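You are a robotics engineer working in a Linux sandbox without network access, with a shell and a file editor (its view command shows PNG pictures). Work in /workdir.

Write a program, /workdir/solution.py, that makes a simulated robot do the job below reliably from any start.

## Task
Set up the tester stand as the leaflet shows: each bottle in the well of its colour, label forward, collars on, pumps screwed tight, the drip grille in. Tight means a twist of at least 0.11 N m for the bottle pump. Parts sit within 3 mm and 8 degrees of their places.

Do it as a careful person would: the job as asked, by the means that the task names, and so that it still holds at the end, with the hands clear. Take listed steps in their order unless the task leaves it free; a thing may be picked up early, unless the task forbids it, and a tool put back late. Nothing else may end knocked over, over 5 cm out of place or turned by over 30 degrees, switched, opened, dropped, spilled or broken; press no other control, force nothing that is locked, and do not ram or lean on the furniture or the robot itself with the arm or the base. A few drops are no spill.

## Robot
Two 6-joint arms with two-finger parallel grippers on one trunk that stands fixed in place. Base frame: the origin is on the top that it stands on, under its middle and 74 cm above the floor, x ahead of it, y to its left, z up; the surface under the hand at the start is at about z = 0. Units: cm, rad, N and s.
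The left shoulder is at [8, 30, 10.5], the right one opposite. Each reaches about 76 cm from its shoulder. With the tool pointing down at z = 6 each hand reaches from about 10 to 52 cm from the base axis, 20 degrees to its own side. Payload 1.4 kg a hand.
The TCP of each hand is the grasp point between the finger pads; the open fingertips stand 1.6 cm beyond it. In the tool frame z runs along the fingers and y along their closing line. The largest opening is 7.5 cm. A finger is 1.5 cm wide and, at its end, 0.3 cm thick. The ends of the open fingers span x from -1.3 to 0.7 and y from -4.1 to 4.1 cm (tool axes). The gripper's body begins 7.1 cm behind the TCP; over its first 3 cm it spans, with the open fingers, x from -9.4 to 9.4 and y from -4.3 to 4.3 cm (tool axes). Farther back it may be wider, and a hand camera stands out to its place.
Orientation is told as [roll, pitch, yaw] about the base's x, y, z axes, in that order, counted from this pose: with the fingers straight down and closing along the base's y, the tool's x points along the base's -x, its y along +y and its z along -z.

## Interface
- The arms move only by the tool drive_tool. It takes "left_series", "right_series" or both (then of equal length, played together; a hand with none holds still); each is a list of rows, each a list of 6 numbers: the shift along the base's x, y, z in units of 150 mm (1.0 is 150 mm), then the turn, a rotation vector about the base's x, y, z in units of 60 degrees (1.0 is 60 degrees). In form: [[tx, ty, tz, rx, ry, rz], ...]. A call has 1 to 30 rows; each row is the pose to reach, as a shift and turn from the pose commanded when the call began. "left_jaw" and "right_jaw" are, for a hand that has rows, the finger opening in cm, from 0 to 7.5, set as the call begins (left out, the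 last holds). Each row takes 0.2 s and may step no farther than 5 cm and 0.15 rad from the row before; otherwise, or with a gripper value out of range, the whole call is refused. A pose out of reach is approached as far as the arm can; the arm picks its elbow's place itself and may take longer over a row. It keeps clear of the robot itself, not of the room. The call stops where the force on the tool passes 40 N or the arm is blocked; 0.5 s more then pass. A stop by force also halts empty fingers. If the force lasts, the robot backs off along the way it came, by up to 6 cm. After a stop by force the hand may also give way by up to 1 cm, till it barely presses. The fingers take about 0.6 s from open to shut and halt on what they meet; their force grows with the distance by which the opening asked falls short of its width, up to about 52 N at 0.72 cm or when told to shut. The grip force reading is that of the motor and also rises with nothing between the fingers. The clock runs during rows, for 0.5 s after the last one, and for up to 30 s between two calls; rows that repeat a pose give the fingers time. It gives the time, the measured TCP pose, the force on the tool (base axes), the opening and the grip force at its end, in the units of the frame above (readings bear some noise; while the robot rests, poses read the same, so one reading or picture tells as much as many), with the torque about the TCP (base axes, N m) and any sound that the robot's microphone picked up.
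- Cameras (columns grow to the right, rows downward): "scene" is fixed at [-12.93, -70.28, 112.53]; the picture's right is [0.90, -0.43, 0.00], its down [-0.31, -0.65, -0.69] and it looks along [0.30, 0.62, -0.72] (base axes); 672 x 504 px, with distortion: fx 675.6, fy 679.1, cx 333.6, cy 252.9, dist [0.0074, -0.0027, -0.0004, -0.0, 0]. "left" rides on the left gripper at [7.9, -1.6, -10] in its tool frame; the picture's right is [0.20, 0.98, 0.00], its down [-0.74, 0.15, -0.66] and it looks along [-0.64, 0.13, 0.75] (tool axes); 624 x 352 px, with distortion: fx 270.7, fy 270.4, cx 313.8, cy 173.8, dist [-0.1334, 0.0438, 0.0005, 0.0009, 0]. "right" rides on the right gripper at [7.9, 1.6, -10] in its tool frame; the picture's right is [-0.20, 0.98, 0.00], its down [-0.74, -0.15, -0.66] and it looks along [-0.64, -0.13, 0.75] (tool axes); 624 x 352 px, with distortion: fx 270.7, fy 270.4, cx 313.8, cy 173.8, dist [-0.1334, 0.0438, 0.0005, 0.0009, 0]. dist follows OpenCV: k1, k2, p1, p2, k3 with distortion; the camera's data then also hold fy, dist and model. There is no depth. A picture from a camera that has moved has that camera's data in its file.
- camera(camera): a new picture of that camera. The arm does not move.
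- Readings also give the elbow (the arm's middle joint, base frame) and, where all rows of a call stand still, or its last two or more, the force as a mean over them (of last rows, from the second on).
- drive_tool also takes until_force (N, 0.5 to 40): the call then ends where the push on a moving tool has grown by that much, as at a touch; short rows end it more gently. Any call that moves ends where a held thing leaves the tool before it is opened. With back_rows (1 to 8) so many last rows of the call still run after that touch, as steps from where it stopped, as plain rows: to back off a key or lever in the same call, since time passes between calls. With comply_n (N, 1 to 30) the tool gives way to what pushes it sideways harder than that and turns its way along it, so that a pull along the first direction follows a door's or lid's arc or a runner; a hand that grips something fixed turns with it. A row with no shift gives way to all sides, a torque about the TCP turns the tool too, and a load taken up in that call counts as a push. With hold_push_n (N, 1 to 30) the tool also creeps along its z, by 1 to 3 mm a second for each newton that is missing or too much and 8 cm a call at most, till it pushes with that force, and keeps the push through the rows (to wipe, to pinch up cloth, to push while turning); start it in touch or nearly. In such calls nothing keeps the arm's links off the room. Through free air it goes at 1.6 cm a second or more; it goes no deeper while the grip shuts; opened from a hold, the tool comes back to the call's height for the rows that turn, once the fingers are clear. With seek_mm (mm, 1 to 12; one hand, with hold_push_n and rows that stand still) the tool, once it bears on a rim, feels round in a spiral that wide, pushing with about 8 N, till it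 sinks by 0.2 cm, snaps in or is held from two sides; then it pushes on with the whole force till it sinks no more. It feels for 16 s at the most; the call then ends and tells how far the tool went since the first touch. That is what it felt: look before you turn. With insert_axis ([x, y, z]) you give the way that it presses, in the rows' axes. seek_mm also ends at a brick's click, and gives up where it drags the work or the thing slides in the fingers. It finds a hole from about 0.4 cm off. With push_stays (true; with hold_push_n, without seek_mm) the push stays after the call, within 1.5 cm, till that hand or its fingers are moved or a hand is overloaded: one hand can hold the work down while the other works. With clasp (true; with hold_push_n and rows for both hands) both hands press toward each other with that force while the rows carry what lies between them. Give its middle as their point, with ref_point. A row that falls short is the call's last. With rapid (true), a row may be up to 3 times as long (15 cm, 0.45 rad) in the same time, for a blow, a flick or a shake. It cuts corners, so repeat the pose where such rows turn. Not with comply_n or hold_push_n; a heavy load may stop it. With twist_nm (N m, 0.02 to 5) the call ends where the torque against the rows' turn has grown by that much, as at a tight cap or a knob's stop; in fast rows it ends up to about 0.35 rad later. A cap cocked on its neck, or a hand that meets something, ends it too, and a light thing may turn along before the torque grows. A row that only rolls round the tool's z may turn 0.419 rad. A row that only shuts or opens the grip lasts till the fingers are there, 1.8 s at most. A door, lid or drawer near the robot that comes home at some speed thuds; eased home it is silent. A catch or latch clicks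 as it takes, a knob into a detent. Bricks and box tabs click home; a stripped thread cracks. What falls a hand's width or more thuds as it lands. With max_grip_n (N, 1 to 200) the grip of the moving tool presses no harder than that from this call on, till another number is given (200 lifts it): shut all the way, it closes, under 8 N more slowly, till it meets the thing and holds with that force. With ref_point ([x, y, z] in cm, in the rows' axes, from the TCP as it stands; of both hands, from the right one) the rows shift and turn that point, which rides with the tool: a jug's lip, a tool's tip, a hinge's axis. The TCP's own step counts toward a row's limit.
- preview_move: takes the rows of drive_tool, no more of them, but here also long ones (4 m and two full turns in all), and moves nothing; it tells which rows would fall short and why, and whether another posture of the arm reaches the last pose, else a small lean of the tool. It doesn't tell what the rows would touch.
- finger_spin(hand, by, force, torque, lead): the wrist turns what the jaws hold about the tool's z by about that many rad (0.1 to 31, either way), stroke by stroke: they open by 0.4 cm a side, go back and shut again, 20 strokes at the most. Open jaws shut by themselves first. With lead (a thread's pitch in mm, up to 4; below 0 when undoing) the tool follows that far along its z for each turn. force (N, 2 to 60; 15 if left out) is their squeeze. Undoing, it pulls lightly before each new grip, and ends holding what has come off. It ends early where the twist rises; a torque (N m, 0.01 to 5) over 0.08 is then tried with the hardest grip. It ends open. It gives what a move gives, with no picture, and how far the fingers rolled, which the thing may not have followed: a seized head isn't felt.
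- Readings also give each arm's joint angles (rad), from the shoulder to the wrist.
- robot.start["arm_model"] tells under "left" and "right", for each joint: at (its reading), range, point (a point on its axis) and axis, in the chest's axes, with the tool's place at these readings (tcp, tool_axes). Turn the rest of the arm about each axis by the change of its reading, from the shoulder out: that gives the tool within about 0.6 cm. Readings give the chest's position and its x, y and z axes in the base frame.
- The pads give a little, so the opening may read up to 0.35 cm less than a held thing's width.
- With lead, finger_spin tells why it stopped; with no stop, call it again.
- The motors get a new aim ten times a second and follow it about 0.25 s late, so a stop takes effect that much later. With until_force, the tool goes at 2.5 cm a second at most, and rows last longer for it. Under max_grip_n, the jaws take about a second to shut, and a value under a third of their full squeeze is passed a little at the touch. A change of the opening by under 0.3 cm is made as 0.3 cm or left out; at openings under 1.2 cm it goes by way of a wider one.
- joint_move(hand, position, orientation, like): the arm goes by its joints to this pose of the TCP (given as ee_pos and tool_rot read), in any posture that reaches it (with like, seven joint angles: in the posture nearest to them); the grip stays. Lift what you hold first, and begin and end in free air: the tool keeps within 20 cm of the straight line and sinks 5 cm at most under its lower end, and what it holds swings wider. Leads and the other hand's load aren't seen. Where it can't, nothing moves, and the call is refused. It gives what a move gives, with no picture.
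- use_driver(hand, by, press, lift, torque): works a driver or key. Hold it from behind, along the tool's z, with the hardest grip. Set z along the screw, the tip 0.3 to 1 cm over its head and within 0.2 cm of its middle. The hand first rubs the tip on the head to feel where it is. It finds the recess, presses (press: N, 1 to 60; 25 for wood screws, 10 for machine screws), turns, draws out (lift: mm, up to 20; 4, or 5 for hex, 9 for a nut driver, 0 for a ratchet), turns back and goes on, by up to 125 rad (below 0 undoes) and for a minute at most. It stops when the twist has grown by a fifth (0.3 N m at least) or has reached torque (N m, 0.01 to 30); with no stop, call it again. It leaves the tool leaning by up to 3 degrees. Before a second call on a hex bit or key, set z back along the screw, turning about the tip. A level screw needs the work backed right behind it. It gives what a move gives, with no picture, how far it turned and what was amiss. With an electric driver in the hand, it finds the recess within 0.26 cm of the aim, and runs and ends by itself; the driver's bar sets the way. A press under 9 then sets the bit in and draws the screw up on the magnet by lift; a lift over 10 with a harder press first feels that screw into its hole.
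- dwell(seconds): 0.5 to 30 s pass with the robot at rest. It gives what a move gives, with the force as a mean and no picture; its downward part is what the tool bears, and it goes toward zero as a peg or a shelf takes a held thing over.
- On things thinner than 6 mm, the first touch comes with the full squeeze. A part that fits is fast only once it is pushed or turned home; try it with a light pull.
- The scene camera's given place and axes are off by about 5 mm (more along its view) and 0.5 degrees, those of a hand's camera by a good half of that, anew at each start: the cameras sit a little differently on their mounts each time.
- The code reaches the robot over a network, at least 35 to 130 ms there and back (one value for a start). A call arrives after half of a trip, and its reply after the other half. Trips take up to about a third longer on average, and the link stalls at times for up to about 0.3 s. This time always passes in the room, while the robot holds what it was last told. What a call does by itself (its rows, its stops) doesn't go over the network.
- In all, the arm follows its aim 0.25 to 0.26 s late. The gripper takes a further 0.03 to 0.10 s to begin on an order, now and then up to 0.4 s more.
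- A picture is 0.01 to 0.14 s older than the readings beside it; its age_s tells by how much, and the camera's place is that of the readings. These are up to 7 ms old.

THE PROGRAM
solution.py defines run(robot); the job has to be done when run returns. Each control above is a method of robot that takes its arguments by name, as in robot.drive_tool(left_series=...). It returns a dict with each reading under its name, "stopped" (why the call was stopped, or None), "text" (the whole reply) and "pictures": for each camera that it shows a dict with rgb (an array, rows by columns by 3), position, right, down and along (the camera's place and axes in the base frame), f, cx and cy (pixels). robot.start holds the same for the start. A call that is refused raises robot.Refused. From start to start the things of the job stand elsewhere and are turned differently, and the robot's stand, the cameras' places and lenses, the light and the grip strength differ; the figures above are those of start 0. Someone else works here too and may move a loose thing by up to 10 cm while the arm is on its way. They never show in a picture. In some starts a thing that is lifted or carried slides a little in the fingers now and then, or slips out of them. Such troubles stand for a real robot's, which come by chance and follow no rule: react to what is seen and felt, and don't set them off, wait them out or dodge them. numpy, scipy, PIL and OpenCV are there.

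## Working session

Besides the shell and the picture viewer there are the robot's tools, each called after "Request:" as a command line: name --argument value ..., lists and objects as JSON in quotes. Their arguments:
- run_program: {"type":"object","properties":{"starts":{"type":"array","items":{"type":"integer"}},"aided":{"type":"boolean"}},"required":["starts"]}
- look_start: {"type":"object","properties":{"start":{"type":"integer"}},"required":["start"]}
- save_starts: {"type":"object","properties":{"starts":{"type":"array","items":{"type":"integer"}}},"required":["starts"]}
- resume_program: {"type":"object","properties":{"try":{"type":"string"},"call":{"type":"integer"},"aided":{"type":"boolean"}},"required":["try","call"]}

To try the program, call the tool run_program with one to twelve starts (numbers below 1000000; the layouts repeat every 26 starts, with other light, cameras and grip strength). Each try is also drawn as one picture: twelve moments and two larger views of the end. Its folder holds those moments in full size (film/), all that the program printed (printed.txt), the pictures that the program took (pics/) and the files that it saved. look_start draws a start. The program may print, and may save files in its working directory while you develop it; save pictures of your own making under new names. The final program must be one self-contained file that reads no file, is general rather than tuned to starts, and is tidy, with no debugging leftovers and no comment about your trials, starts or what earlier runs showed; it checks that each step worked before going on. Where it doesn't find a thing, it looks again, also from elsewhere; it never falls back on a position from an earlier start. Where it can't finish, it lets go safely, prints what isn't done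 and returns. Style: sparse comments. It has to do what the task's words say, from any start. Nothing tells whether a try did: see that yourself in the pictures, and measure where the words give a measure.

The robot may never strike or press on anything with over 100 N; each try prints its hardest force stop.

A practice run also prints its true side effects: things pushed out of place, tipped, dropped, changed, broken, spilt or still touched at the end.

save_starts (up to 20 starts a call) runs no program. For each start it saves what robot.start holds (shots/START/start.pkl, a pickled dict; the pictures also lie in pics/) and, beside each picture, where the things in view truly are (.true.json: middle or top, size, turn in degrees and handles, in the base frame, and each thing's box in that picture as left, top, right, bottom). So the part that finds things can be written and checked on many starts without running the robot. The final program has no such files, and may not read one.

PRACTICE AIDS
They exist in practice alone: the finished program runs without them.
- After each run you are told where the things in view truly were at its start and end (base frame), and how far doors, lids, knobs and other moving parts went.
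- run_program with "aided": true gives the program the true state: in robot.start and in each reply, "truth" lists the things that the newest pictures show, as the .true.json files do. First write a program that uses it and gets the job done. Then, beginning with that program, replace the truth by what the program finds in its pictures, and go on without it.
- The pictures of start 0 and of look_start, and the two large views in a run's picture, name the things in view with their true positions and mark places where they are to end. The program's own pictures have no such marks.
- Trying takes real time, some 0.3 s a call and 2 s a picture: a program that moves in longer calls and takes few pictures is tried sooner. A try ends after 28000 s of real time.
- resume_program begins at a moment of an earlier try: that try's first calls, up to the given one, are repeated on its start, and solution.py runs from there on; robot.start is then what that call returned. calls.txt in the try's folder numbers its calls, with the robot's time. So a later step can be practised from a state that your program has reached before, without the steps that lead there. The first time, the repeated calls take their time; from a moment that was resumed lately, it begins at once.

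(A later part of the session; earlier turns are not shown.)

```bash
cd /workdir/dev; cat pb.py; cat pa.py
```

```text
# ---------------------------------------------------------------- the job

ORDER = Grille, Bottle, Collar, Pump
COUNTS = {Grille: 1, Bottle: 4, Collar: 4, Pump: 4}
PATIENCE = 24


class Job(Fitter):
    subject = None

    def seated(self, kind):
        return [thing for thing in self.of_kind(kind) if thing.seated]

    def bottle_under(self, place):
        return min(self.seated(Bottle), key=lambda bottle: norm((bottle.pose - place)[:2, 3]))

    def seats(self, thing):
        """The thing's places in the finished stand that are still empty."""
        if isinstance(thing, Grille):
            places = hinge(2, np.array([0, PI]), Stand.TROUGH)
        elif isinstance(thing, Bottle):
            places = pose(Stand.WELLS[[self.stand.colours.index(thing.colour)]])
        else:
            taken = [point(inv(self.stand.pose), other.centre) for other in self.seated(type(thing))]
            places = np.concatenate([hinge(2, np.arange(24) * PI / 12, well + (Pump.REST if isinstance(thing, Pump) else Bottle.SHOULDER) * EZ)
                                     for well in Stand.WELLS if all(abs(other[0] - well[0]) > 3 for other in taken)])
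        return self.stand.pose @ places

    def due(self):
        """The kind of thing that the leaflet wants next."""
        return next((kind for kind in ORDER if len(self.seated(kind)) < COUNTS[kind]), None)

    def move_for(self, thing):
        unread = isinstance(thing, Bottle) and thing.label < LEGIBLE
        return self.plan(thing, self.seats(thing), aside=unread or not isinstance(thing, self.due()))

    def choose(self):
        """The cheapest move for a thing that is due, else for a thing that is in its way."""
        things = [thing for thing in self.loose() if isinstance(thing, self.due()) and thing.sure]
        tried = list(things)
        while things:
            moves = [move for move in map(self.move_for, things) if move]
            if moves:
                return min(moves, key=lambda move: move.cost)
            needed = [(thing, np.r_[[thing.pose], self.seats(thing)[::6] if isinstance(thing, self.due()) else [thing.pose]]) for thing in things]
            for near in (0.4, 3.0):
                things = [other for other in self.loose(*tried) if other.sure
                          and any(self.gaps(thing, places, [other]).min() < near for thing, places in needed)]
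                if things:
                    break
            tried += things
        return None

    def in_seat(self, thing, picture):
        """Whether the picture shows the thing in the seat that its pose names, and where it is; None if it isn't seen."""
        seat, covers = thing.pose, self.covers(thing)
        starts = [align_grille(picture, seat) if isinstance(thing, Grille) else seat]
        if not isinstance(thing, Grille):
            starts += [nudged(seat, np.r_[0, 0, thing.GATES[-1].entry, tilt]) for tilt in circle(0.15, 0, 4)]
        fits = [fit_thing(thing, picture, [start], (0.4, 0.4, 0.5, 0.1, 0.1, 0.1), 0.6, covers, start) for start in starts]
        fit = max(fits, key=lambda fit: fit.support * (1.15 if fit is fits[0] else 1))
        marks = thing.skin[thing.skin[:, 2] >= 0]
        off = carry(fit.pose, marks) - carry(levelled(seat, fit.pose) if isinstance(thing, (Collar, Pump)) else seat, marks)
        if fit.quality < 0.3 or fit.support < 6:
            return None, seat
        return bool(np.abs(off[:, 2]).max() < 0.45 and norm(off[:, :2].mean(0)) < 0.5), fit.pose

    def confirm(self, thing, picture=None):
        """Tells whether the thing is in its seat, looking from elsewhere too if it doesn't seem so; else notes where it is."""
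        bottle = self.bottle_under(thing.pose) if isinstance(thing, (Collar, Pump)) else None
        marks = carry(thing.pose, thing.skin[thing.skin[:, 2] >= 0][::3] * 1.2) + 0.4 * EZ
        thing.seated, visited, found = True, [], []
        for _ in range(3):
            if picture is None:
                arm, q = self.best_view(self.arms.values(), marks, lambda scales, _: np.minimum(scales, 14) ** 2, visited)
                visited.append(q)
                self.go(arm, q, 7.5)
                picture = self.look(arm.hand, bottle)
            seated, place = self.in_seat(thing, picture)
            if seated and isinstance(thing, Pump):
                thing.pose = levelled(thing.pose, place @ flat(0, 0, spout_turn(picture, place, set(self.of_kind(Pump)) - {thing})))
            if seated:
                return True
            picture = None
            found += [place] * (seated is not None)
            if len(found) == 2:
                break
        if found:
            thing.pose, thing.seated = found[-1], False
        else:
            self.doubt(thing)
        return False

    def deliver(self, thing):
        move = self.move_for(thing) if self.holder(thing).setbacks < 3 else None
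        move = move or self.plan(thing, self.seats(thing), aside=True)
        if not move:
            raise Trouble(f"there is no place for the {thing} as it is held")
        bottle = self.bottle_under(self.stand.pose @ move.target) if move.final and isinstance(thing, (Collar, Pump)) else None
        picture = self.put(move, bottle)
        if not move.final:
            if thing not in self.notice(picture) or (isinstance(thing, Bottle) and thing.label < LEGIBLE):
                self.doubt(thing)
            return
        offset = (thing.pose - self.stand.pose @ move.target)[:3, 3]
        thing.pose = shifted(thing.pose, -offset)
        if not self.confirm(thing, picture):
            raise Trouble(f"the {thing} is not in its seat")

    def undone(self):
        counts = {f"{kind.__name__.lower()}(s) not in place": COUNTS[kind] - len(self.seated(kind)) for kind in ORDER}
        counts["pump(s) not tight"] = sum(not pump.tight for pump in self.seated(Pump))
        return {what: count for what, count in counts.items() if count}

    def step(self):
        """Puts down the thing that is held, or screws down a pump, or takes the next thing."""
        self.subject = next((arm.load for arm in self.arms.values() if arm.load), None)
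        if self.subject:
            return self.deliver(self.subject)
        self.subject = next((pump for pump in self.seated(Pump) if not pump.tight), None)
        if self.subject:
            return self.screw(self.subject, self.bottle_under(self.subject.pose))
        if any(kind in (Bottle, self.due()) for kind, _ in self.missing()):
            self.park_both()
            self.notice(self.look("scene"))
            self.search(Bottle, self.due(), pictures=6)
        move = self.choose()
        if not move:
            self.look_again()
            raise Trouble(f"no {self.due().__name__.lower()} can be taken")
        self.subject = move.thing
        self.pick(move)

    def park_both(self):
        for arm in sorted(self.arms.values(), key=lambda arm: arm.parked):
            self.park(arm)

    def look_again(self):
        """Looks for what is missing, in the empty seats too; where nothing is, takes a fresh look at what is due."""
        kind, lacking = self.due(), self.missing()
        for thing in self.loose():
            if isinstance(thing, kind):
                thing.failures += 1
                if thing.failures % 2 == 0:
                    self.doubt(thing)
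        self.search(*ORDER, pictures=8)
        for colour in [colour for other, colour in self.missing() if other is kind and (kind, colour) in lacking]:
            for place in self.seats(kind(np.eye(4), colour))[::24]:
                thing = kind(place, colour)
                if (kind, colour) in self.missing() and self.confirm(thing):
                    thing.sure, thing.merit = True, 10.0
                    self.things.append(thing)

    def recover(self, trouble):
        """Takes note of what went wrong, and of what has left the fingers."""
        if self.subject:
            self.subject.failures += 1
            if self.subject.failures % 4 == 0 and self.subject in self.loose():
                self.doubt(self.subject)
        for arm in self.arms.values():
            arm.setbacks += 1
            if arm.load and arm.width < 0.4 * arm.span:
                thing, arm.load = arm.load, None
                thing.pose = flat(*arm.tool[:2, 3]) @ thing.resting()
                self.doubt(thing)
        if isinstance(trouble, HemmedIn):
            self.edge_away(trouble.arm)

    def attempt(self, action, tries=1):
        """Tells whether the action went through, at one of so many tries."""
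        mishaps = Trouble, ValueError, self.robot.Refused
        for _ in range(tries):
            try:
                action()
                return True
            except mishaps as trouble:
                print(trouble)
                with contextlib.suppress(*mishaps):
                    self.recover(trouble)
        return False

    def work(self):
        """Goes on step by step for as long as the job gets nearer to its end."""
        fewest, patience = math.inf, PATIENCE
        while self.undone() and patience:
            self.attempt(self.step)
            left = sum(self.undone().values()) + COUNTS[Pump] - len(self.seated(Pump))
            fewest, patience = min(left, fewest), PATIENCE if left < fewest else patience - 1

    def review(self):
        """The grille is the one part that nothing holds down."""
        for grille in self.seated(Grille):
            self.confirm(grille)

    def finish(self):
        """Puts down what is still held and takes both hands clear."""
        for arm in self.arms.values():
            if arm.load:
                arm.setbacks += 3
                self.deliver(arm.load)
        self.park_both()


def run(robot):
    job = Job(robot)
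    if job.attempt(job.get_bearings, 2) and job.attempt(job.calibrate_both, 4):
        job.attempt(lambda: job.search(*ORDER), 3)
        job.work()
        if not job.undone():
            job.attempt(job.review, 2)
            job.work()
        job.attempt(job.finish, 10)
    for what, count in job.undone().items():
        print(f"Not done: {count} {what}")
    if not job.undone():
        print("The tester stand is set up.")


# ---------------------------------------------------------------- screwing the pumps down

YAW_STEP, LEANS, WIDE = 5 * DEG, np.arange(0, 46, 5) * DEG, 7.3
# the grip in N, the rad a row, and the twist in N m that ends the stroke
Stroke = namedtuple("Stroke", "squeeze pace twist")
RUNNING, TIGHTENING, UNDOING = Stroke(25, 0.11, 0.15), Stroke(45, 0.035, 0.25), Stroke(45, 0.07, 0.3)


def over_head(pump, yaws, leans, lift=0.0):
    """Tool poses that have the pump's head between the pads, from above."""
    yaws, leans = np.broadcast_arrays(np.atleast_1d(yaws), leans)
    return shifted(pinching(leaning(yaws, leans), 0 * yaws, 2.35 + lift), point(pump.pose, 3 * EZ) - 3 * EZ)


def outward(arm, thing):
    return math.atan2(*(thing.centre - BASES[arm.hand])[1::-1])


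def heading(arm, thing):
    """The tool's yaw, counted on from the way that the arm points."""
    return outward(arm, thing) + wrap(math.atan2(-arm.tool[0, 1], arm.tool[1, 1]) - outward(arm, thing))


class Fitter(Hands):
    def see_pump(self, arm, pump, bottle, rolled=0.0):
        """Looks at a pump on its bottle, after the fingers have rolled that far, and counts how far it has been wound."""
        picture, before = self.look(arm.hand, bottle), yaw_of(pump.pose)
        pump.pose = levelled(bottle.pose @ pose((Pump.REST - 0.3) * EZ), pump.pose @ flat(0, 0, rolled))

        def fit():
            return Fit(pump.draw, pump.pose, [picture], (0.3, 0.3, 0.4, 0.02, 0.02, 0.02), (10, 6, 3, 2), covers=self.covers(pump))

        rough = fit()
        if rough.quality > 0.3:
            pump.pose = rough.pose @ flat(0, 0, spout_turn(picture, rough.pose, set(self.of_kind(Pump)) - {pump}))
        pump.wound -= 0.6 * rolled + wrap(yaw_of(pump.pose) - before - 0.6 * rolled)
        if rough.quality <= 0.3:
            raise Trouble("the pump is not seen on its bottle")
        pump.pose = levelled(fit().pose, pump.pose)

    def room_round(self, arm, pump, bottle, q):
        return self.room(arm, pump, bottle, alone=True).clearance(q, gripper_balls(arm.hand, WIDE))

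    def stroke_for(self, arm, pump, bottle, turn):
        """The most of that turn that the arm can give the pump in one go, its fingers clear of the spout: turn, first yaw, lean."""
        middle = outward(arm, pump)
        leans, yaws = grid(LEANS, middle - np.sign(turn) * np.arange(-28, 29) * YAW_STEP).T
        tools = over_head(pump, yaws, leans)
        q, margin = arm.solve(np.array([tools, shifted(tools, 0.6 * EZ)]))
        free = margin.min(0) > 0.04
        free[free] = self.room_round(arm, pump, bottle, q[0, free]) > 0.25
        free = free.reshape(len(LEANS), -1)
        runs = np.zeros(free.shape)
        for k in range(1, runs.shape[1]):
            runs[:, k] = (runs[:, k - 1] + YAW_STEP) * free[:, k] * free[:, k - 1]
        gaps = pump.spout_gaps(inv(pump.pose) @ tools, 2.7)
        lengths = np.minimum(runs.ravel(), min(abs(turn), 3.3)) * (gaps > 0.25)
        k = np.argmax((lengths > 0) + lengths - 0.5 * leans + 0.3 * np.minimum(gaps, 0.6)
                      - 0.02 * np.abs(yaws - middle + 0.5 * np.sign(turn) * lengths))
        return np.sign(turn) * lengths[k], yaws[k], leans[k]

    def straddle(self, arm, pump, bottle, yaw, lean):
        """Brings the open fingers round the pump's head, at that yaw and lean."""
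        if norm(point(arm.tool, PADS) - point(pump.pose, 3 * EZ)) < 1.5:
            now = np.array([heading(arm, pump), angle_between(arm.tool[:3, 2], -EZ)])
            shares = np.linspace(0, 1, 3 + int(norm((yaw, lean) - now) / 0.13))[1:]
            tools = over_head(pump, *(now + np.outer(shares, (yaw, lean) - now)).T, 0.3 * (shares < 1))
            path, margin = arm.solve(inv(arm.error) @ tools)
            if margin.min() > 0 and self.room_round(arm, pump, bottle, path).min() > 0:
                return arm.follow(path)
            self.back_off(arm, 3)
        q, margin = arm.solve(over_head(pump, yaw, lean + np.arange(5) * 0.12, 2.6))
        self.go(arm, q[np.minimum(margin, self.room_round(arm, pump, bottle, q) / 4).clip(max=0.06).argmax()], WIDE)
        self.see_pump(arm, pump, bottle)
        arm.line(over_head(pump, yaw, lean)[0], 4)

    def turn_pump(self, arm, pump, bottle, turn, stroke):
        """Gives the pump one stroke of at most that turn; tells whether the twist ended it."""
        turn, yaw, lean = self.stroke_for(arm, pump, bottle, turn)
        if not turn:
            raise Trouble(f"the {arm.hand} hand can't turn the pump")
        self.straddle(arm, pump, bottle, yaw, lean)
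        self.see_pump(arm, pump, bottle)
        if pump.spout_gaps(inv(pump.pose) @ over_head(pump, yaw, lean), 2.7)[0] < 0.05:
            return False
        arm.settle(over_head(pump, yaw, lean)[0], 0.2)
        arm.jaws(0, stroke.squeeze)
        axis, stopped = point(pump.pose, 3 * EZ), None
        if abs(arm.width - 2.7) < 0.3:
            tools = [shifted(turned(arm.tool, angle * EZ, axis), max(angle / (1 if turn < 0 else 20), -0.3) * EZ)
                     for angle in np.linspace(0, turn, 2 + int(abs(turn) / stroke.pace))[1:]]
            stopped = arm.send(arm.lead(arm.solve(inv(arm.error) @ np.array(tools))[0])[0], twist_nm=stroke.twist)
        rolled, held = heading(arm, pump) - yaw, abs(arm.width - 2.7) < 0.3
        arm.let_go(WIDE)
        self.see_pump(arm, pump, bottle, rolled)
        return held and "torque" in (stopped or "")

    def screw(self, pump, bottle):
        """Runs the pump down its thread and tightens it; one that binds early is turned back, to be begun anew."""
        arm = max(self.arms.values(), key=lambda arm: np.dot(self.stroke_for(arm, pump, bottle, -PI), (-1, 0, -1))
                  - 0.4 * arm.parked + self.random.uniform(0, pump.failures))
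        stops = 0
        for _ in range(24):
            left = Pump.THREAD - pump.wound
            firm = abs(left) < 0.6 or (stops > 0 and left < 0.3 * Pump.THREAD)
            turn = 0.9 if firm else left - 0.3 if left > 0 else PI
            stopped = self.turn_pump(arm, pump, bottle, -turn, TIGHTENING if firm else RUNNING)
            stops = stops + 1 if stopped else 0
            pump.tight = firm and stops > (1 if abs(Pump.THREAD - pump.wound) < 0.3 else 3)
            if pump.tight or stops > 3 or pump.wound > Pump.THREAD + 3 * PI:
                break
        for _ in range(5 if stops > 3 and not pump.tight else 0):
            if pump.wound > 0.3:
                self.turn_pump(arm, pump, bottle, pump.wound, UNDOING)
        self.back_off(arm, 3)
        if pump.wound > Pump.THREAD + 3 * PI and not pump.tight:
            pump.seated, pump.wound = False, 0.0
        if not pump.tight:
            raise Trouble("the pump doesn't run down its thread")
```

```bash
cd /workdir/dev; cat p2.py
```

```text
# ---------------------------------------------------------------- the things

Solid = namedtuple("Solid", "frame half radius")


def block(x, y, low, high, radius=0.0, at=np.eye(4)):
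    """An upright box with half sizes x and y, its upright edges rounded."""
    return Solid(at @ pose((0, 0, (low + high) / 2)), np.array([x, y, (high - low) / 2]), radius)


def drum(radius, low, high, at=np.eye(4)):
    return block(radius, radius, low, high, radius, at)


def rim(x, y, radius, z, count=24):
    a = (np.arange(count) + 0.5) * 2 * PI / count
    way = np.c_[np.cos(a), np.sin(a)]
    return np.c_[np.sign(way) * (x - radius, y - radius) + radius * way, z + 0 * a]


def octagon(x, y, z, chamfer=0.46):
    return np.r_[grid([-x, x], [chamfer - y, y - chamfer], [z]), grid([chamfer - x, x - chamfer], [-y, y], [z])]


def corners(solid):
    (x, y, z), count = solid.half, 12 if solid.radius else 4
    return carry(solid.frame, np.r_[rim(x, y, solid.radius, -z, count), rim(x, y, solid.radius, z, count)])


# the heights over the seat at which a part meets an opening and at which it is surely in, and the play that it has there
Gate = namedtuple("Gate", "entry inside play")
Grips = namedtuple("Grips", "tool width opening cost")
PADS = np.array([0.05, 0, 0.72])


def leaning(turns, leans):
    """Tool axes that point down, lean toward the side away from the camera and are turned about the vertical."""
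    return rot(np.outer(turns, EZ)) @ TOOL_DOWN @ rot(np.outer(leans, -EY))


def pinching(axes, x, tip):
    """Tool poses with the fingertips' pads over (x, 0) and their lowest corner at the height tip."""
    position = -axes @ (0.05, 0, 1.1) + np.outer(x, EX)
    position[:, 2] = tip - (axes[:, 2] @ np.transpose([(-0.45, 0, 1.55), (0.6, 0, 1.6), (-1.3, 0, 0.3)])).min(1)
    return pose(position, axes)


def with_openings(tool, width, cost):
    width = width + np.zeros(len(tool))
    return Grips(np.r_[tool, tool], np.r_[width, width], np.r_[width + 2.4, width + 1.1], np.r_[cost, cost + 1.5])


class Thing:
    """A part goes to its seat through GATES and is let go at the height RELEASE over it; the open hand stands BACK from it."""

    SOLIDS, GATES, MARGIN, RELEASE, BACK, SQUEEZE = (), (), 0.0, -0.3, 4.5, 45
    SPREAD, FINEST = (2.0, 2.0, 0.2, 0.012, 0.012, 0.4), 99

    def __init__(self, place, colour=None):
        self.pose, self.colour = place, colour
        self.spread, self.merit, self.views = np.diag(np.square(self.SPREAD)), 0.0, []
        self.sure, self.seated, self.failures, self.label = False, False, 0, 0.0

    def __str__(self):
        return " ".join(filter(None, (self.colour, type(self).__name__.lower())))

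    def solids(self, place=None):
        return [s._replace(frame=(self.pose if place is None else place) @ s.frame) for s in self.SOLIDS]

    def variants(self, place):
        """Other poses that look much the same."""
        return []

    def odds(self, place):
        """How natural it is for the thing to rest like that."""
        return 1.0

    def resting(self):
        """Its pose when it is put down on the origin."""
        return np.eye(4)

    @property
    def centre(self):
        return point(self.pose, self.SOLIDS[0].frame[:3, 3])

    @property
    def hover(self):
        return self.GATES[0].entry + 1.2

    @property
    def daring(self):
        """How much of the margin round the hand is given up for a thing that has proved hard to take."""
        return 0.2 * np.clip(self.failures - 1, 0, 4)

    @property
    def tilt(self):
        return angle_between(self.pose[:3, 2], EZ)

    @cached_property
    def skin(self):
        """Points all over the thing, in its own frame."""
        points = []
        for s in self.SOLIDS:
            if s.radius:
                levels = np.linspace(-s.half[2], s.half[2], 2 + int(s.half[2]))
                local = np.concatenate([rim(*s.half[:2], s.radius, z, 8 if s.radius > 0.5 else 2) for z in levels])
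            else:
                local = grid(*[np.linspace(-h, h, 2 + int(h / 1.2)) for h in s.half])
            points.append(carry(s.frame, local))
        return np.concatenate(points)


class Stand(Thing):
    """Its x runs along it to the right and its y to the back."""

    LENGTH, DEPTH, TOP = 16.4, 6.25, 3.2
    WELLS = grid((np.arange(4) - 1.5) * 8.2, [2.76], [0.8])
    TROUGH = np.array([0, -3.5, 2.6])
    TAGS = grid(WELLS[:, 0], [-0.375], [TOP + 0.04])
    SOLIDS = block(LENGTH, DEPTH, 0, TOP), block(LENGTH + 2.2, 1.4, 0, 0.4)
    colours = ("tag",) * 4

    def draw(self, edges):
        def free(points):
            return (points[:, 2] > self.TOP - 0.01) | ((np.abs(points[:, 1]) > 2) & (points[:, 1] > 0.01 - self.DEPTH))

        edges.outline(corners(self.SOLIDS[0]), "purple", 0.7, keep=free)
        for tag, paint in zip(self.TAGS, self.colours):
            edges.outline(tag + grid([-2.3, 2.3], [-0.445, 0.445], [0]), paint)


class Rack(Thing):
    BESIDE_STAND = flat(32.0, -1.45)
    SOLIDS, MARGIN = (block(7.1, 7.1, 0, 7.9), block(9.4, 1.4, 0, 0.4)), 0.2

    def draw(self, edges):
        edges.outline(corners(self.SOLIDS[0]), "shade", 0.9)
        for hole in grid([-4.23, 4.23], [-4.23, 4.23], [0]):
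            edges.outline(circle(0.68, 7.9, 12) + hole, "shade", 0.4, weight=1.5)


class Leaflet(Thing):
    FACE = pose((0, -9.65, 0), rot(-28 * DEG * EX))
    SOLIDS, MARGIN = (block(21, 2.5, 0, 30, at=FACE @ pose((0, 2.5, 0))), block(21, 9.65, 0, 0.3)), 0.7

    def draw(self, edges):
        edges.outline(carry(self.FACE, grid([-21, 21], [0], [0.2, 29.9])), "shine", 1.0)


class Wall(Thing):
    SOLIDS = (block(150, 20, 0, 100, at=pose((0, 20, 0))),)


class Bottle(Thing):
    """It stands on its origin, with the label toward -y."""

    SHOULDER, MOUTH, GATES, BACK = 9.0, 11.4, (Gate(2.4, 0.2, 0.3),), 6.5
    SOLIDS = block(2.3, 1.8, 0, SHOULDER, 0.55), drum(1.1, SHOULDER, MOUTH)
    BODY = np.r_[octagon(2.26, 1.75, 0), octagon(2.26, 1.75, 8.63), octagon(2.0, 1.5, SHOULDER - 0.03)]
    NECK = np.r_[circle(1.04, SHOULDER), circle(1.04, 10.2)]
    THREAD = np.r_[circle(1.08, 10.2), circle(1.08, 11.2), circle(0.93, MOUTH)]
    LABEL = grid([-1.7, 1.7], [-1.75], [2.52, 7.92])

    def draw(self, edges):
        paint, facing = "any " + self.colour, unit(edges.eye - np.outer([5, self.SHOULDER, self.MOUTH], EZ))

        def plain(points):
            return ((points[:, 2] > 2.8) | (not self.seated)) & ((points[:, 2] < 8.9) | (abs(facing[1, 2] - 0.15) > 0.15))

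        edges.outline(self.BODY, paint, 0.35, behind=[self.NECK, self.THREAD], keep=plain)
        edges.outline(self.THREAD, paint, 0.2, behind=[self.BODY, self.NECK])
        edges.outline(self.NECK, paint, 0.2, behind=[self.BODY, self.THREAD])
        if facing[0, 1] < -0.3:
            edges.outline(self.LABEL, paint, 0.5, hole=True, keep=plain)
        if facing[2, 2] > 0.3 and norm(edges.eye) < 60:
            edges.outline(circle(0.8, self.MOUTH), "shade", 0.25)

    def variants(self, place):
        return [place @ flat(0, 0, yaw) for yaw in np.arange(1, 10) * PI / 5]

    def odds(self, place):
        return 1.0 if place[2, 2] > 0.99 else 0.8

    def grips(self):
        turn, lean = grid(np.arange(4) * PI / 2, np.arange(-90, 91, 9) * DEG).T
        narrow = np.abs(np.sin(turn)) < 0.5
        body = with_openings(pose((0, 0, 6.5), leaning(turn, lean)), np.where(narrow, 3.6, 4.6),
                             2 * (lean - 0.35) ** 2 + 0.4 * narrow)
        turn, lean = grid(np.arange(18) * PI / 9, np.array([66, 80]) * DEG).T
        axes = leaning(turn, lean)
        neck = with_openings(pose(10.4 * EZ - axes @ PADS, axes), 2.2, 4 + 0 * turn)
        return Grips(*map(np.concatenate, zip(body, neck)))


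class Collar(Thing):
    SOLIDS, GATES, RELEASE = (drum(1.8, 0, 1),), (Gate(2.4, 1.55, 0.2),), 0.25
    SPREAD = (1.5, 1.5, 0.2, 0.02, 0.02, 0.01)
    OUTSIDE, BORE = np.r_[circle(1.79, 0, 32), circle(1.79, 1, 32)], (circle(1.2, 0, 32), circle(1.2, 1, 32))

    def draw(self, edges):
        edges.outline(self.OUTSIDE, "yellow", 0.25)
        for ring, other in (self.BORE, self.BORE[::-1]):
            edges.outline(ring, "yellow", 0.25, inside=[other], hole=True)

    def grips(self):
        turn, lean = grid(np.arange(24) * PI / 12, np.arange(-30, 41, 10) * DEG).T
        return with_openings(pinching(leaning(turn, lean), 0 * turn, 0.1), 3.5, 3.5 * lean ** 2)


class Grille(Thing):
    TOP, SLOTS, GATES = 1.4, np.arange(-13.0, 14), (Gate(0.6, -0.3, 0.22),)
    SPREAD, FINEST = (0.3, 0.3, 0.3, 0.012, 0.012, 0.03), 2
    SOLIDS = (block(14, 1.8, 0, TOP),)

    def draw(self, edges):
        edges.rectangles(grid(self.SLOTS, [0], [self.TOP]), 0.21, 1.5, "shade")

    def odds(self, place):
        return 1.0 if place[2, 2] > 0.9995 else 0.85

    def grips(self):
        turn, lean, x = grid([0, PI], np.arange(-32, 33, 8) * DEG, [-4, -2, 0, 2, 4]).T
        return with_openings(pinching(leaning(turn, lean), x, 0.65), 3.6, 10 * lean ** 2 + 0.2 * (x - 1.5 * np.cos(turn)) ** 2)


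class Pump(Thing):
    """Its origin is under the cap, with the head toward +z and the spout toward +x."""

    TIP, REST, GATES = -7.1, 10.5, (Gate(8.0, 4.8, 0.6), Gate(0.9, -0.2, 0.22))
    THREAD, wound, tight = 730 * DEG, 0.0, False
    SPREAD = (1.2, 1.2, 0.6, 0.14, 0.14, 0.14)
    SOLIDS = (drum(1.52, 0, 1.85), drum(1.35, 1.85, 4.25), block(0.95, 0.36, 3.35, 4.1, at=pose((2, 0, 0))),
              drum(0.42, -1.6, 0), drum(0.22, TIP, -1.6))
    CAP = np.r_[circle(1.54, 0), circle(1.54, 1.85)]
    HEAD = np.r_[circle(1.35, 2.45), circle(1.35, 3.9), circle(1.05, 4.25)]
    SPOUT = grid([1.2, 2.95], [-0.36, 0.36], [3.35, 4.1])
    HOUSING = np.r_[circle(0.42, 0, 12), circle(0.42, -1.2, 12), circle(0.22, -1.8, 12)]
    TUBE = np.r_[circle(0.22, -2, 12), circle(0.22, TIP + 0.4, 12), circle(0.15, TIP, 12)]

    def draw(self, edges):
        edges.outline(self.CAP, "ink", 0.25, behind=[self.HEAD, self.HOUSING, self.SPOUT])
        edges.outline(self.HEAD, "ink", 0.25, behind=[self.CAP, self.SPOUT])
        edges.outline(self.SPOUT, "ink", 0.2, behind=[self.HEAD, self.CAP])
        if not self.seated:
            paint = "pale" if self.tilt > 0.9 else "grey"
            edges.outline(self.TUBE, paint, 0.3, behind=[self.CAP, self.HEAD, self.HOUSING])
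            edges.outline(self.HOUSING, paint, 0.2, behind=[self.CAP, self.HEAD, self.TUBE])
            if unit(edges.eye)[2] < -0.25 and norm(edges.eye) < 25:
                edges.outline(circle(1.2, 0), "shade", 0.25, behind=[self.HOUSING])

    def variants(self, place):
        return [place @ flat(0, 0, roll) for roll in np.arange(1, 7) * 2 * PI / 7]

    def odds(self, place):
        return 0.82 + 0.18 * math.exp(-0.5 * ((place[2, 3] - 1.65) / 0.5) ** 2 - 0.5 * ((place[2, 2] + 0.06) / 0.12) ** 2)

    def resting(self):
        roll = math.atan2(self.pose[2, 1], self.pose[2, 0]) if self.tilt > 0.5 else PI / 2
        axes = rot(-93 * DEG * EY) @ rot(-math.copysign(min(abs(roll), 1.75), roll) * EZ)
        return pose(1.55 * EZ + axes @ (0, 0, 1.4) * (1, 1, 0), axes)

    def grips(self):
        """By the cap; a pump that lies can also be taken by its tube, to be put down where there is more room."""
        level, lying = math.atan2(self.pose[2, 1], self.pose[2, 0]), self.tilt > 0.5

        def across(rolls, leans, heights):
            side, roll, lean, z = grid([0, PI], np.array(rolls) * DEG, np.array(leans) * DEG, heights).T
            axes = leaning(level + side + roll, lean)
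            keep = (axes[:, :2, 2] @ self.pose[2, :2] < 0) | (not lying)
            return pose(np.outer(z, EZ) - axes @ PADS, axes)[keep], roll[keep], lean[keep]

        tool, roll, lean = across(np.arange(-2, 3) * 10 if lying else np.arange(-4, 5) * 20,
                                  [-102, -90, -78, -64, 46, 55, 64, 73, 82, 91, 102], [0.95])
        end_on = (lean < 0) * np.maximum(1.5, 12 * (lean + 1.65))
        grips = with_openings(tool, 3.04, 14 * roll ** 2 * lying + end_on + 0.5 * (np.abs(lean) - 1.2) ** 2)
        gaps = self.spout_gaps(grips.tool, grips.width)
        grips = grips._replace(cost=grips.cost + 5 * np.maximum(0.6 - gaps, 0))
        grips = Grips(*(column[gaps > 0.33] for column in grips))
        if not lying or not self.failures:
            return grips
        tool, roll, lean = across(np.arange(-3, 4) * 13, [-125, -105, -85, 60, 80, 100, 120], [-3.7, -5.6])
        thin = np.full(len(tool), 0.44)
        tube = tool @ pose(-0.2 * EZ), thin, thin + 1.8, 5 + 4 * roll ** 2 - 0.3 * tool[:, 2, 3]
        return Grips(*map(np.concatenate, zip(grips, tube)))

    def spout_gaps(self, tools, width):
        """How far the spout is from the fingers' way when they close to that width; tools are in the pump's frame."""
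        x, y, z = carry(inv(tools), grid(np.linspace(1.3, 2.95, 8), [-0.36, 0.36], [3.35, 4.1])).T
        return np.max([width / 2 + 0.25 - np.abs(y), x - 0.8, z - 1.6, 0.78 * (0.81 * z - 1.56 - x)], 0).min(0)


# ---------------------------------------------------------------- the robot's shape

FINGER = np.array([(0.46, 0, 1.6), (0.745, 0.19, 1.35), (0.79, 0.656, -1.41), (0.86, 1.92, -4.6),
                   (-0.47, -0.04, 1.25), (-1.56, -0.05, 0.0), (-3.99, 0.06, -3.0)])
# along a finger: z, its far and near edges in x, its thickness, and the number of balls across it
FINGER_CUTS = ((1.45, -0.5, 0.65, 0.3, 3), (0.8, -1.0, 0.75, 0.36, 3), (0.0, -1.6, 0.8, 0.48, 4),
               (-0.9, -2.3, 0.8, 0.62, 4), (-1.9, -3.1, 0.8, 0.9, 4), (-3.1, -4.1, 0.85, 1.35, 4),
               (-4.5, -5.2, 0.9, 1.9, 4), (-6.0, -7.5, 0.9, 2.4, 4))
LINK_BALLS = {1: [(0, 0, z, 4.2) for z in (8, 14, 20)],
              2: [(3, 0, 3, 6.5)] + [(x, 0, 6, 3.6) for x in (10, 15, 20, 24)],
              3: [(0, 0, 0, 4.5), (7.4, 0, 7, 4), (7.4, 0, 3, 3.6)],
              5: [(0, 0, 0, 3.4), (4, 0, 0, 3.4)]}


def draw_fingers(edges, width):
    for side in (-1, 1):
        ends = (FINGER + (0, width / 2, 0)) * (1, side, 1)
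        for i, j in ((0, 1), (1, 2), (2, 3), (4, 5), (5, 6)):
            z = (ends[i, 2] + ends[j, 2]) / 2
            inner = (-0.3, side * (width / 2 + 0.15), z - 0.5) if i < 4 else (0.7, side * (width / 2 + 0.2), z)
            edges.line(ends[i], ends[j], np.array(inner), "dark", 0.15 if i in (0, 1, 4) else 0.3)


def finger_clouds(width):
    tip = [(0.5, 0, 1.65), (0.8, 0.25, 1.45), (-0.4, 0, 1.5), (-0.4, 0.25, 1.45),
           (0.8, 0, -1.4), (0.8, 0.7, -1.4), (-2.7, 0, -1.4), (-2.7, 0.7, -1.4)]
    root = tip[4:] + [(0.9, 0, -7), (0.9, 2.5, -5.6), (0.9, 2.5, -7), (-7.2, 0, -7), (-7.2, 2.5, -7)]
    return [(np.array(piece) + (0, width / 2, 0)) * (1, side, 1) for piece in (tip, root) for side in (-1, 1)]


def finger_balls(width):
    """Balls (x, y, z, radius) that fill the fingers, in the tool's frame."""
    return np.array([(x, side * (width + thick) / 2, z, thick / 2) for side in (-1, 1)
                     for z, far, near, thick, count in FINGER_CUTS
                     for x in np.linspace(far + thick / 2, near - thick / 2, count)])


def gripper_balls(hand, width):
    balls = [(x, y, -8.4, 1.7) for x in (-7.9, -5.4, -3, -0.6) for y in (-2.9, 0, 2.9)]
    aside = -1.7 if hand == "left" else 1.7
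    balls += [(x, aside * x / 8.6, -11.8, 1.2) for x in (1, 3.5, 6)] + [(8.6, aside, -10.9, 2.0)]
    return np.r_[finger_balls(width), balls]


def moved_balls(frames, balls):
    balls = np.asarray(balls, float)
    centres = carry(frames, balls[:, :3])
    return np.concatenate([centres, np.broadcast_to(balls[:, 3:], centres.shape[:-1] + (1,))], -1)


def arm_balls(hand, q, at_tool):
    frames = links(hand, q)
    return np.concatenate([moved_balls(frames[k], balls) for k, balls in (*LINK_BALLS.items(), (6, at_tool))], -2)
```

```bash
cd /workdir/dev; cat p6.py p8.py
```

```text
# ---------------------------------------------------------------- the robot in its room

def posture_pool(hand, count=2500):
    """Postures spread over the space above the table, with the tool between straight down and level."""
    random = np.random.default_rng(1)
    swing, out, z, turn = (random.uniform(*ends, 12 * count) for ends in ((-2.4, 2.4), (12, 62), (14, 36), (-2.1, 2.1)))
    swing *= np.where(np.arange(len(swing)) % 2, 1.0, 0.6)
    lean = np.c_[random.normal(0, 0.35, len(z)), -random.uniform(-0.45, 1.15, len(z)), 0 * z]
    tools = hinge(2, swing, BASES[hand] * (1, 1, 0)) @ pose(np.c_[out, 0 * z, z], rot(lean) @ leaning(turn, 0 * z))
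    q, margin = inverse(hand, tools)
    return q[margin > 0.14][:count]


def has_flats(thing, grip):
    """Whether the pads lie on flat sides of the thing, not on a round part."""
    return isinstance(thing, Grille) or (isinstance(thing, Bottle) and point(inv(grip), PADS)[2] < Bottle.SHOULDER)


def squeezed(thing, grip):
    """The thing's pose in the tool's frame once the pads have centred it and squared it up."""
    closing = grip[1, :3] * (1, 1, 0)
    closing = closing * (np.abs(closing) == np.abs(closing).max()) if has_flats(thing, grip) else closing
    grip = turned(grip, np.cross(grip[:3, :3] @ unit(closing), EY), PADS)
    return shifted(grip, -grip[1, 3] * EY)


def in_grip(thing, tool, grip, slide):
    """How a held thing may lie otherwise than thought: it slides along the pads, swings between them, spins."""
    place = tool @ grip
    arm = place[:3, 3] - point(tool, PADS)
    skew = 0.008 + 0.08 * slide * isinstance(thing, Pump)
    sizes = np.array([slide, 0.05, slide, skew, 0.25 * slide, skew])
    spin = 0 if has_flats(thing, grip) or isinstance(thing, Collar) else 0.03 + 0.2 * slide
    ways = [np.r_[axis, 0, 0, 0] for axis in tool[:3, :3].T] + [np.r_[np.cross(axis, arm), axis] for axis in tool[:3, :3].T]
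    ways = np.c_[np.array(ways).T * sizes, np.r_[0, 0, 0, spin * place[:3, 2]]]
    return ways @ ways.T


class Rig:
    """The arms and cameras, and what is known of the things round them."""

    def __init__(self, robot):
        self.robot, self.calibration = robot, Calibration({})
        self.arms = {hand: Arm(robot, hand, self.calibration) for hand in HANDS}
        self.pools = {hand: posture_pool(hand) for hand in HANDS}
        self.stand, self.fixtures, self.things = None, [], []
        for camera, data in robot.start["pictures"].items():
            mount = Picture(data).given
            self.calibration.given[camera] = inv(self.arms[camera].shown) @ mount if camera in HANDS else mount

    def other(self, arm):
        return self.arms["right" if arm.hand == "left" else "left"]

    def standing(self, *without):
        held = [arm.load for arm in self.arms.values()]
        return [t for t in [self.stand] + self.fixtures + self.things if t and t not in held and t not in without]

    def room(self, arm, *without, alone=False):
        other = self.other(arm)
        balls = [MAST, np.array([(*BASES[other.hand][:2], z, 6.5) for z in (3, 11)])]
        if not alone:
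            balls.append(arm_balls(other.hand, other.q, other.balls()[::2] + (0, 0, 0, 1.2)))
        all_bottles_known = sum(isinstance(thing, Bottle) and thing.merit > 1 for thing in self.things) == len(COLOURS)
        return Room(arm.hand, self.standing(*without), balls, 0.0 if all_bottles_known or alone else 10.3)

    def covers(self, *without):
        held = [s for arm in self.arms.values() if arm.load and arm.load not in without for s in arm.load.solids(arm.tool @ arm.grip)]
        return Covers([s for thing in self.standing(*without) if thing.sure for s in thing.solids()] + held)

    def develop(self, camera, data):
        picture, arm = Picture(data, camera), self.arms.get(camera)
        if arm:
            reading, _ = inverse(camera, picture.given @ inv(self.calibration.given[camera]))
            arm.reading = reading if np.abs(reading - arm.reading).max() < 0.02 else arm.reading
            picture.q, picture.width, picture.pose = arm.reading, arm.width, self.calibration.mount(camera)
            for cloud in finger_clouds(arm.width):
                picture.hide(cloud, 3)
            picture.hidden[296:] = picture.hidden[282:, 170:450] = 1
        picture.pose = self.calibration.camera(camera, picture.q)
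        picture.hide_balls(MAST, 1)
        for each in self.arms.values():
            picture.hide(corners(block(5, 5, 0, 11, 5, flat(*BASES[each.hand][:2]))), 1)
            balls = arm_balls(each.hand, each.q, gripper_balls(each.hand, each.width)[-24:])
            picture.hide_balls(balls[:8] if each is arm else balls, 2)
            if each is not arm:
                for cloud in finger_clouds(each.width):
                    picture.hide(carry(each.tool, cloud), 4)
        return picture

    def offset_of(self, bottle, picture, spread):
        """How far off its place a seated bottle's neck seems in the picture, going by its neighbours and the collars too."""
        parts = [(part, self.covers(part)) for part in self.standing()
                 if part.seated and isinstance(part, (Bottle, Collar)) and picture.shows(picture.project(carry(part.pose, part.skin))).any()]
        neck = bottle.pose @ pose(10.5 * EZ)

        def draw(edges):
            for part, covers in parts:
                edges.include(part.draw, inv(neck) @ part.pose, 1.0 if part is bottle else 0.4,
                              lambda eye, points: ~covers.block(point(neck, eye), carry(neck, points)))

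        best = None
        for start in shifted(neck, np.outer([0, 1, -1], 1.2 * spread * EZ)):
            fit = Fit(draw, start, [picture], np.repeat([spread, 0.005], 3), (9, 5, 3, 2, 2), neck)
            best = fit if best is None or fit.support > 1.05 * best.support else best
            if best.quality > 0.7:
                break
        return (best.pose - neck)[:3, 3] * (best.quality > 0.35 and best.support > 12)

    def look(self, camera, bottle=None):
        """A new picture; where it shows the stand, or that seated bottle, it tells where the camera and its hand truly are."""
        picture, arm = self.develop(camera, self.robot.camera(camera=camera)["pictures"][camera]), self.arms.get(camera)
        placed = self.stand and self.calibration.see_stand(picture, self.stand.draw, self.covers(self.stand))
        if placed:
            shift, self.stand.pose = self.calibration.stand() @ inv(self.stand.pose), self.calibration.stand()
            for thing in self.standing(self.stand):
                thing.pose = shift @ thing.pose
        if arm:
            picture.pose = picture.pose if placed else arm.error @ picture.pose
            if bottle:
                picture.pose = shifted(picture.pose, -self.offset_of(bottle, picture, 0.15 if placed else 0.35))
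            picture.tool = picture.pose @ inv(self.calibration.mount(camera))
            arm.error = picture.tool @ inv(forward(camera, arm.q))
        return picture

    def see_load(self, arm, picture):
        """Finds how the held thing lies in the hand, where it may have slid or swung; tells whether it was seen there."""
        thing, tool, covers = arm.load, picture.tool, self.covers(arm.load)
        thing.pose = tool @ arm.grip

        def fit(grip, slide, reaches):
            return Fit(thing.draw, tool @ grip, [picture], in_grip(thing, tool, grip, slide), np.minimum(reaches, thing.FINEST), covers=covers)

        best, starts = fit(arm.seized, 0.07, (4, 3, 2, 2)), [arm.seized]
        if best.quality < 0.85 * arm.sharp:
            swing, down = min(0.45, 3 / norm(thing.skin).max()), -tool[2, :3] * (1, 0, 1)
            starts = [shifted(turned(arm.seized, swing * share * EY, PADS), slide * down)
                      for share, slide in grid([-1, -0.5, 0, 0.5, 1], [0, 0.7, 1.5][:2 + isinstance(thing, Bottle)])]
            if isinstance(thing, Grille):
                starts = [squeezed(thing, inv(tool) @ align_grille(picture, tool @ start)) for start in starts[::2]]
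        other = max((fit(start, 0.35, (12, 7, 4, 3, 2)) for start in starts), key=lambda fit: fit.support)
        moved = other.support > 1.1 * best.support + 2 and other.quality > 0.4
        if moved:
            best, grip = other, inv(tool) @ other.pose
            arm.seized = grip if isinstance(thing, Pump) else squeezed(thing, grip)
        seen = best.quality > 0.3 and best.support > 8
        if seen and isinstance(thing, Grille):
            shift = pose((count_slots(picture, best.pose, covers) or 0) * EX)
            if abs(shift[0, 3]) < 3:
                best.pose, arm.seized = best.pose @ shift, arm.seized @ shift
        if seen:
            arm.grip, arm.sharp = inv(tool) @ best.pose, best.quality if moved else max(best.quality, 0.9 * arm.sharp)
        thing.pose = tool @ arm.grip
        return seen

    def go(self, arm, goal, jaw=None, upright=None):
        """Takes the arm to a posture, clear of everything, with the other arm out of the way."""
        self.park(self.other(arm))
        self.steer(arm, goal, jaw, upright)

    def steer(self, arm, goal, jaw=None, upright=None):
        balls = arm.balls() if jaw is None or abs(jaw - arm.width) < 1 else np.r_[finger_balls(jaw)[::2], arm.balls()]
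        way = route(self.room(arm), arm.q, goal, balls, self.pools[arm.hand], upright)
        if way is None:
            raise HemmedIn(arm)
        arm.error, arm.parked = np.eye(4), False
        arm.glide(way, jaw=jaw)

    def resting(self, arm, swing):
        outward = hinge(2, swing * np.sign(BASES[arm.hand][1]), BASES[arm.hand] * (1, 1, 0))
        return arm.solve(outward @ pose((25, 0, 21), leaning([0], [0.3])[0]))[0]

    def park(self, arm):
        if not arm.parked:
            postures = np.array([self.resting(arm, swing) for swing in (0.8, 1.2, 0.4, 1.6)])
            self.steer(arm, postures[self.room(arm).clearance(postures, arm.balls()).round(1).argmax()])
            arm.parked = True


# ---------------------------------------------------------------- planning moves

# grip is the tool's pose in the thing's frame, target the thing's pose in the stand's frame
Move = namedtuple("Move", "cost thing arm grip opening width target final")
LIFT, HOP = 3.5, 3.0


def stations(thing, tools, rise):
    """The tool at the thing, backed off it, and lifting it."""
    return np.array([tools, tools @ pose((0, 0, -thing.BACK)), shifted(tools, np.asarray(rise)[..., None] * EZ)])


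def reach(arm, thing, tools, rise):
    """The postures at the stations, and what it costs to be so near the joints' ends."""
    q, margin = arm.solve(stations(thing, tools, rise))
    margin = np.where(np.abs(q - q[0]).max((0, -1)) < 1.0, margin.min(0), -1)
    return q, np.where(margin > 0.05, 0.12 / np.maximum(margin, 0.01) + 0.3 * np.maximum(np.abs(q[0, ..., 4]) - 0.9, 0), np.inf)


def tightness(room, q, opening, leeway):
    """What it costs to have so little room at the stations, and something between the camera and the fingers."""
    balls, gap = gripper_balls(room.hand, opening), np.full(q.shape[1], FAR)
    for postures in (q[0], q[1], (q[0] + q[1]) / 2, q[2], (q[0] + q[2]) / 2):
        free = gap > 0.1
        gap[free] = np.minimum(gap[free], room.clearance(postures[free], balls, 0.75) + leeway[free])
    sight = np.linspace(balls[-1] * (1, 1, 1, 0.5), (0, 0, 4.5, 0), 8)[1:-2]
    blind = room.gaps(moved_balls(forward(room.hand, q[1]), sight)) < 0
    return np.where(gap > 0.1, 0.8 / np.clip(gap, 0.1, 1.5) - 0.53 + 3 * blind, np.inf)


def chain_costs(costs, stops, taking, lying, holding):
    """The least costs, from given ones on, of having a thing lie at each place and of having it in each hold."""
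    for _ in range(3):
        holding = np.minimum(holding, (lying[:, None] + costs).min(0) + taking)
        lying = np.minimum(lying, (holding + costs).min(1) + stops)
    return lying, holding


class Planner(Lookout):
    """Chooses arms and grips, and spots on the table where a thing is put down to be taken anew."""

    def holder(self, thing):
        return next((arm for arm in self.arms.values() if arm.load is thing), None)

    def loose(self, *without):
        return [thing for thing in self.standing(self.stand, *self.fixtures, *without) if not thing.seated]

    def gaps(self, thing, places, others):
        """How far the thing would be from the others at each place."""
        points = carry(places, thing.skin)
        return Room(None, others, []).gaps(np.concatenate([points, 0 * points[..., :1]], -1))

    def spots(self, thing, count):
        """Free places on the bare table, and what each costs for being near other things."""
        cells = self.cells[self.random.integers(len(self.cells), size=6 * count)]
        cells = cells + self.random.uniform(-1.7, 1.7, cells.shape)
        holder, rest = self.holder(thing), thing.resting()
        if holder and holder.setbacks > 5:
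            rest = pose(-(thing.skin @ thing.pose[2, :3]).min() * EZ, thing.pose[:3, :3])
        places = hinge(2, self.random.uniform(-PI, PI, len(cells)), cells * (1, 1, 0)) @ rest
        points = carry(places, thing.skin[::1 + len(thing.skin) // 16])
        out = np.array([norm(points[..., :2] - base[:2]) for base in (*BASES.values(), MAST[0])])
        places = places[self.is_bare(points).all(1) & (out.min((0, 2)) > 10) & (out[:2].mean(2).min(0) < 56)][:3 * count]
        gaps = self.gaps(thing, places, self.standing(thing))
        keep = np.flatnonzero(gaps > 1.2)[:count]
        return places[keep], 0.8 * (FAR - gaps[keep])

    def first_move(self, thing, seats, spots, spot_costs, aside):
        """The first move of the cheapest chain to a seat; room for the hand is checked only where a good chain needs it."""
        holder, arms, grips = self.holder(thing), list(self.arms.values()), thing.grips()
        if holder:
            grips = Grips(*map(np.concatenate, zip(with_openings(inv(holder.grip)[None], holder.width, np.zeros(1)), grips)))
        places, count = np.r_[[thing.pose], seats, spots], len(grips.cost)
        sizes = 1, len(seats), len(spots)
        rises = np.repeat([self.way_out(thing), thing.hover, LIFT], sizes)[:, None]
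        tools = shifted(places, np.outer(np.repeat([0, 0.3, 0], sizes), EZ))[:, None] @ grips.tool
        q, costs = zip(*(reach(arm, thing, tools, rises) for arm in arms))
        q, costs = np.concatenate(q, 2), np.concatenate(costs, 1)
        costs[1:1 + len(seats), np.tile(point(grips.tool, PADS)[:, 2] < -0.5, 2)] = np.inf
        rooms = [self.room(arm, thing, alone=True) for arm in arms]
        taking = np.tile(HOP + grips.cost + self.random.uniform(0, min(thing.failures, 3), count), 2)
        stops = np.r_[np.inf, np.full(len(seats), np.inf), spot_costs]
        start, held = np.repeat([np.inf if holder else 0, np.inf, np.inf], sizes), np.full(2 * count, np.inf)
        if holder:
            held[arms.index(holder) * count + np.arange(2)] = grips.cost[:2]
        ends = np.repeat([np.inf, 0, 20 if aside else np.inf], sizes)
        known = np.isinf(costs)
        for _ in range(60):
            before, into = chain_costs(costs, stops, taking, start, held)
            after, onward = chain_costs(costs, stops, taking, ends, np.full(2 * count, np.inf))
            after[1:1 + len(seats)] = np.inf if aside else 0
            first = held if holder else costs[0] + taking
            totals = first + costs + after[:, None]
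            i, j = np.unravel_index(totals.argmin(), totals.shape)
            if np.isinf(totals[i, j]):
                return None
            through = costs + np.minimum(before[:, None] + onward, into + after[:, None])
            through[0, j] = through[i, j] = 0
            through[known] = np.inf
            if through.min() > totals[i, j] + 1e-6 or (known[[0, i], j].all() and i <= len(seats)):
                break
            rows, holds = np.unravel_index(np.argsort(through, axis=None)[:min(150, np.isfinite(through).sum())], costs.shape)
            known[rows, holds] = True
            for side, opening in set(zip(holds // count, grips.opening[holds % count])):
                own = (holds // count == side) & (grips.opening[holds % count] == opening)
                for level, daring, part in ((self.level(thing), thing.daring, own & (rows == 0)), (0.0, 0.0, own & (rows > 0))):
                    rooms[side].ground = level
                    costs[rows[part], holds[part]] += tightness(rooms[side], q[:, rows[part], holds[part]], opening,
                                                                daring + 0.35 * np.isfinite(held[holds[part]]))
        else:
            return None
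        return Move(totals[i, j], thing, arms[j // count], *(column[j % count] for column in (grips.tool, grips.opening, grips.width)),
                    inv(self.stand.pose) @ places[i], i <= len(seats))

    def level(self, thing):
        """The table's height as the pictures of a thing on it give it."""
        return min(carry(thing.pose, thing.skin)[:, 2].min(), 0.0)

    def way_out(self, thing):
        """How far the thing has to be lifted to come free."""
        return thing.hover if isinstance(thing, Pump) and thing.tilt < 0.5 and thing.pose[2, 3] > 6 else LIFT

    def plan(self, thing, seats, aside=False):
        """A move that brings the thing to one of the seats or nearer to it; aside, only to a spot where it can wait."""
        others = self.loose(thing)
        if not aside:
            seats = seats[self.gaps(thing, seats, others) > 0.25]
        if not len(seats):
            return None
        move = None if aside else self.first_move(thing, seats, seats[:0], [], aside)
        for _ in range(2):
            if move is None or (move.final and move.cost > 2 * HOP + 3):
                move = self.first_move(thing, seats, *self.spots(thing, 110000 // len(thing.grips().cost)), aside) or move
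        if move and not self.holder(thing):
            covered = self.gaps(thing, shifted(thing.pose, np.outer([1.0, 2.0, 3.0], EZ)), others).min() < -0.1
            move = move._replace(cost=move.cost + 6 * covered + 2 * thing.failures)
        return move
```

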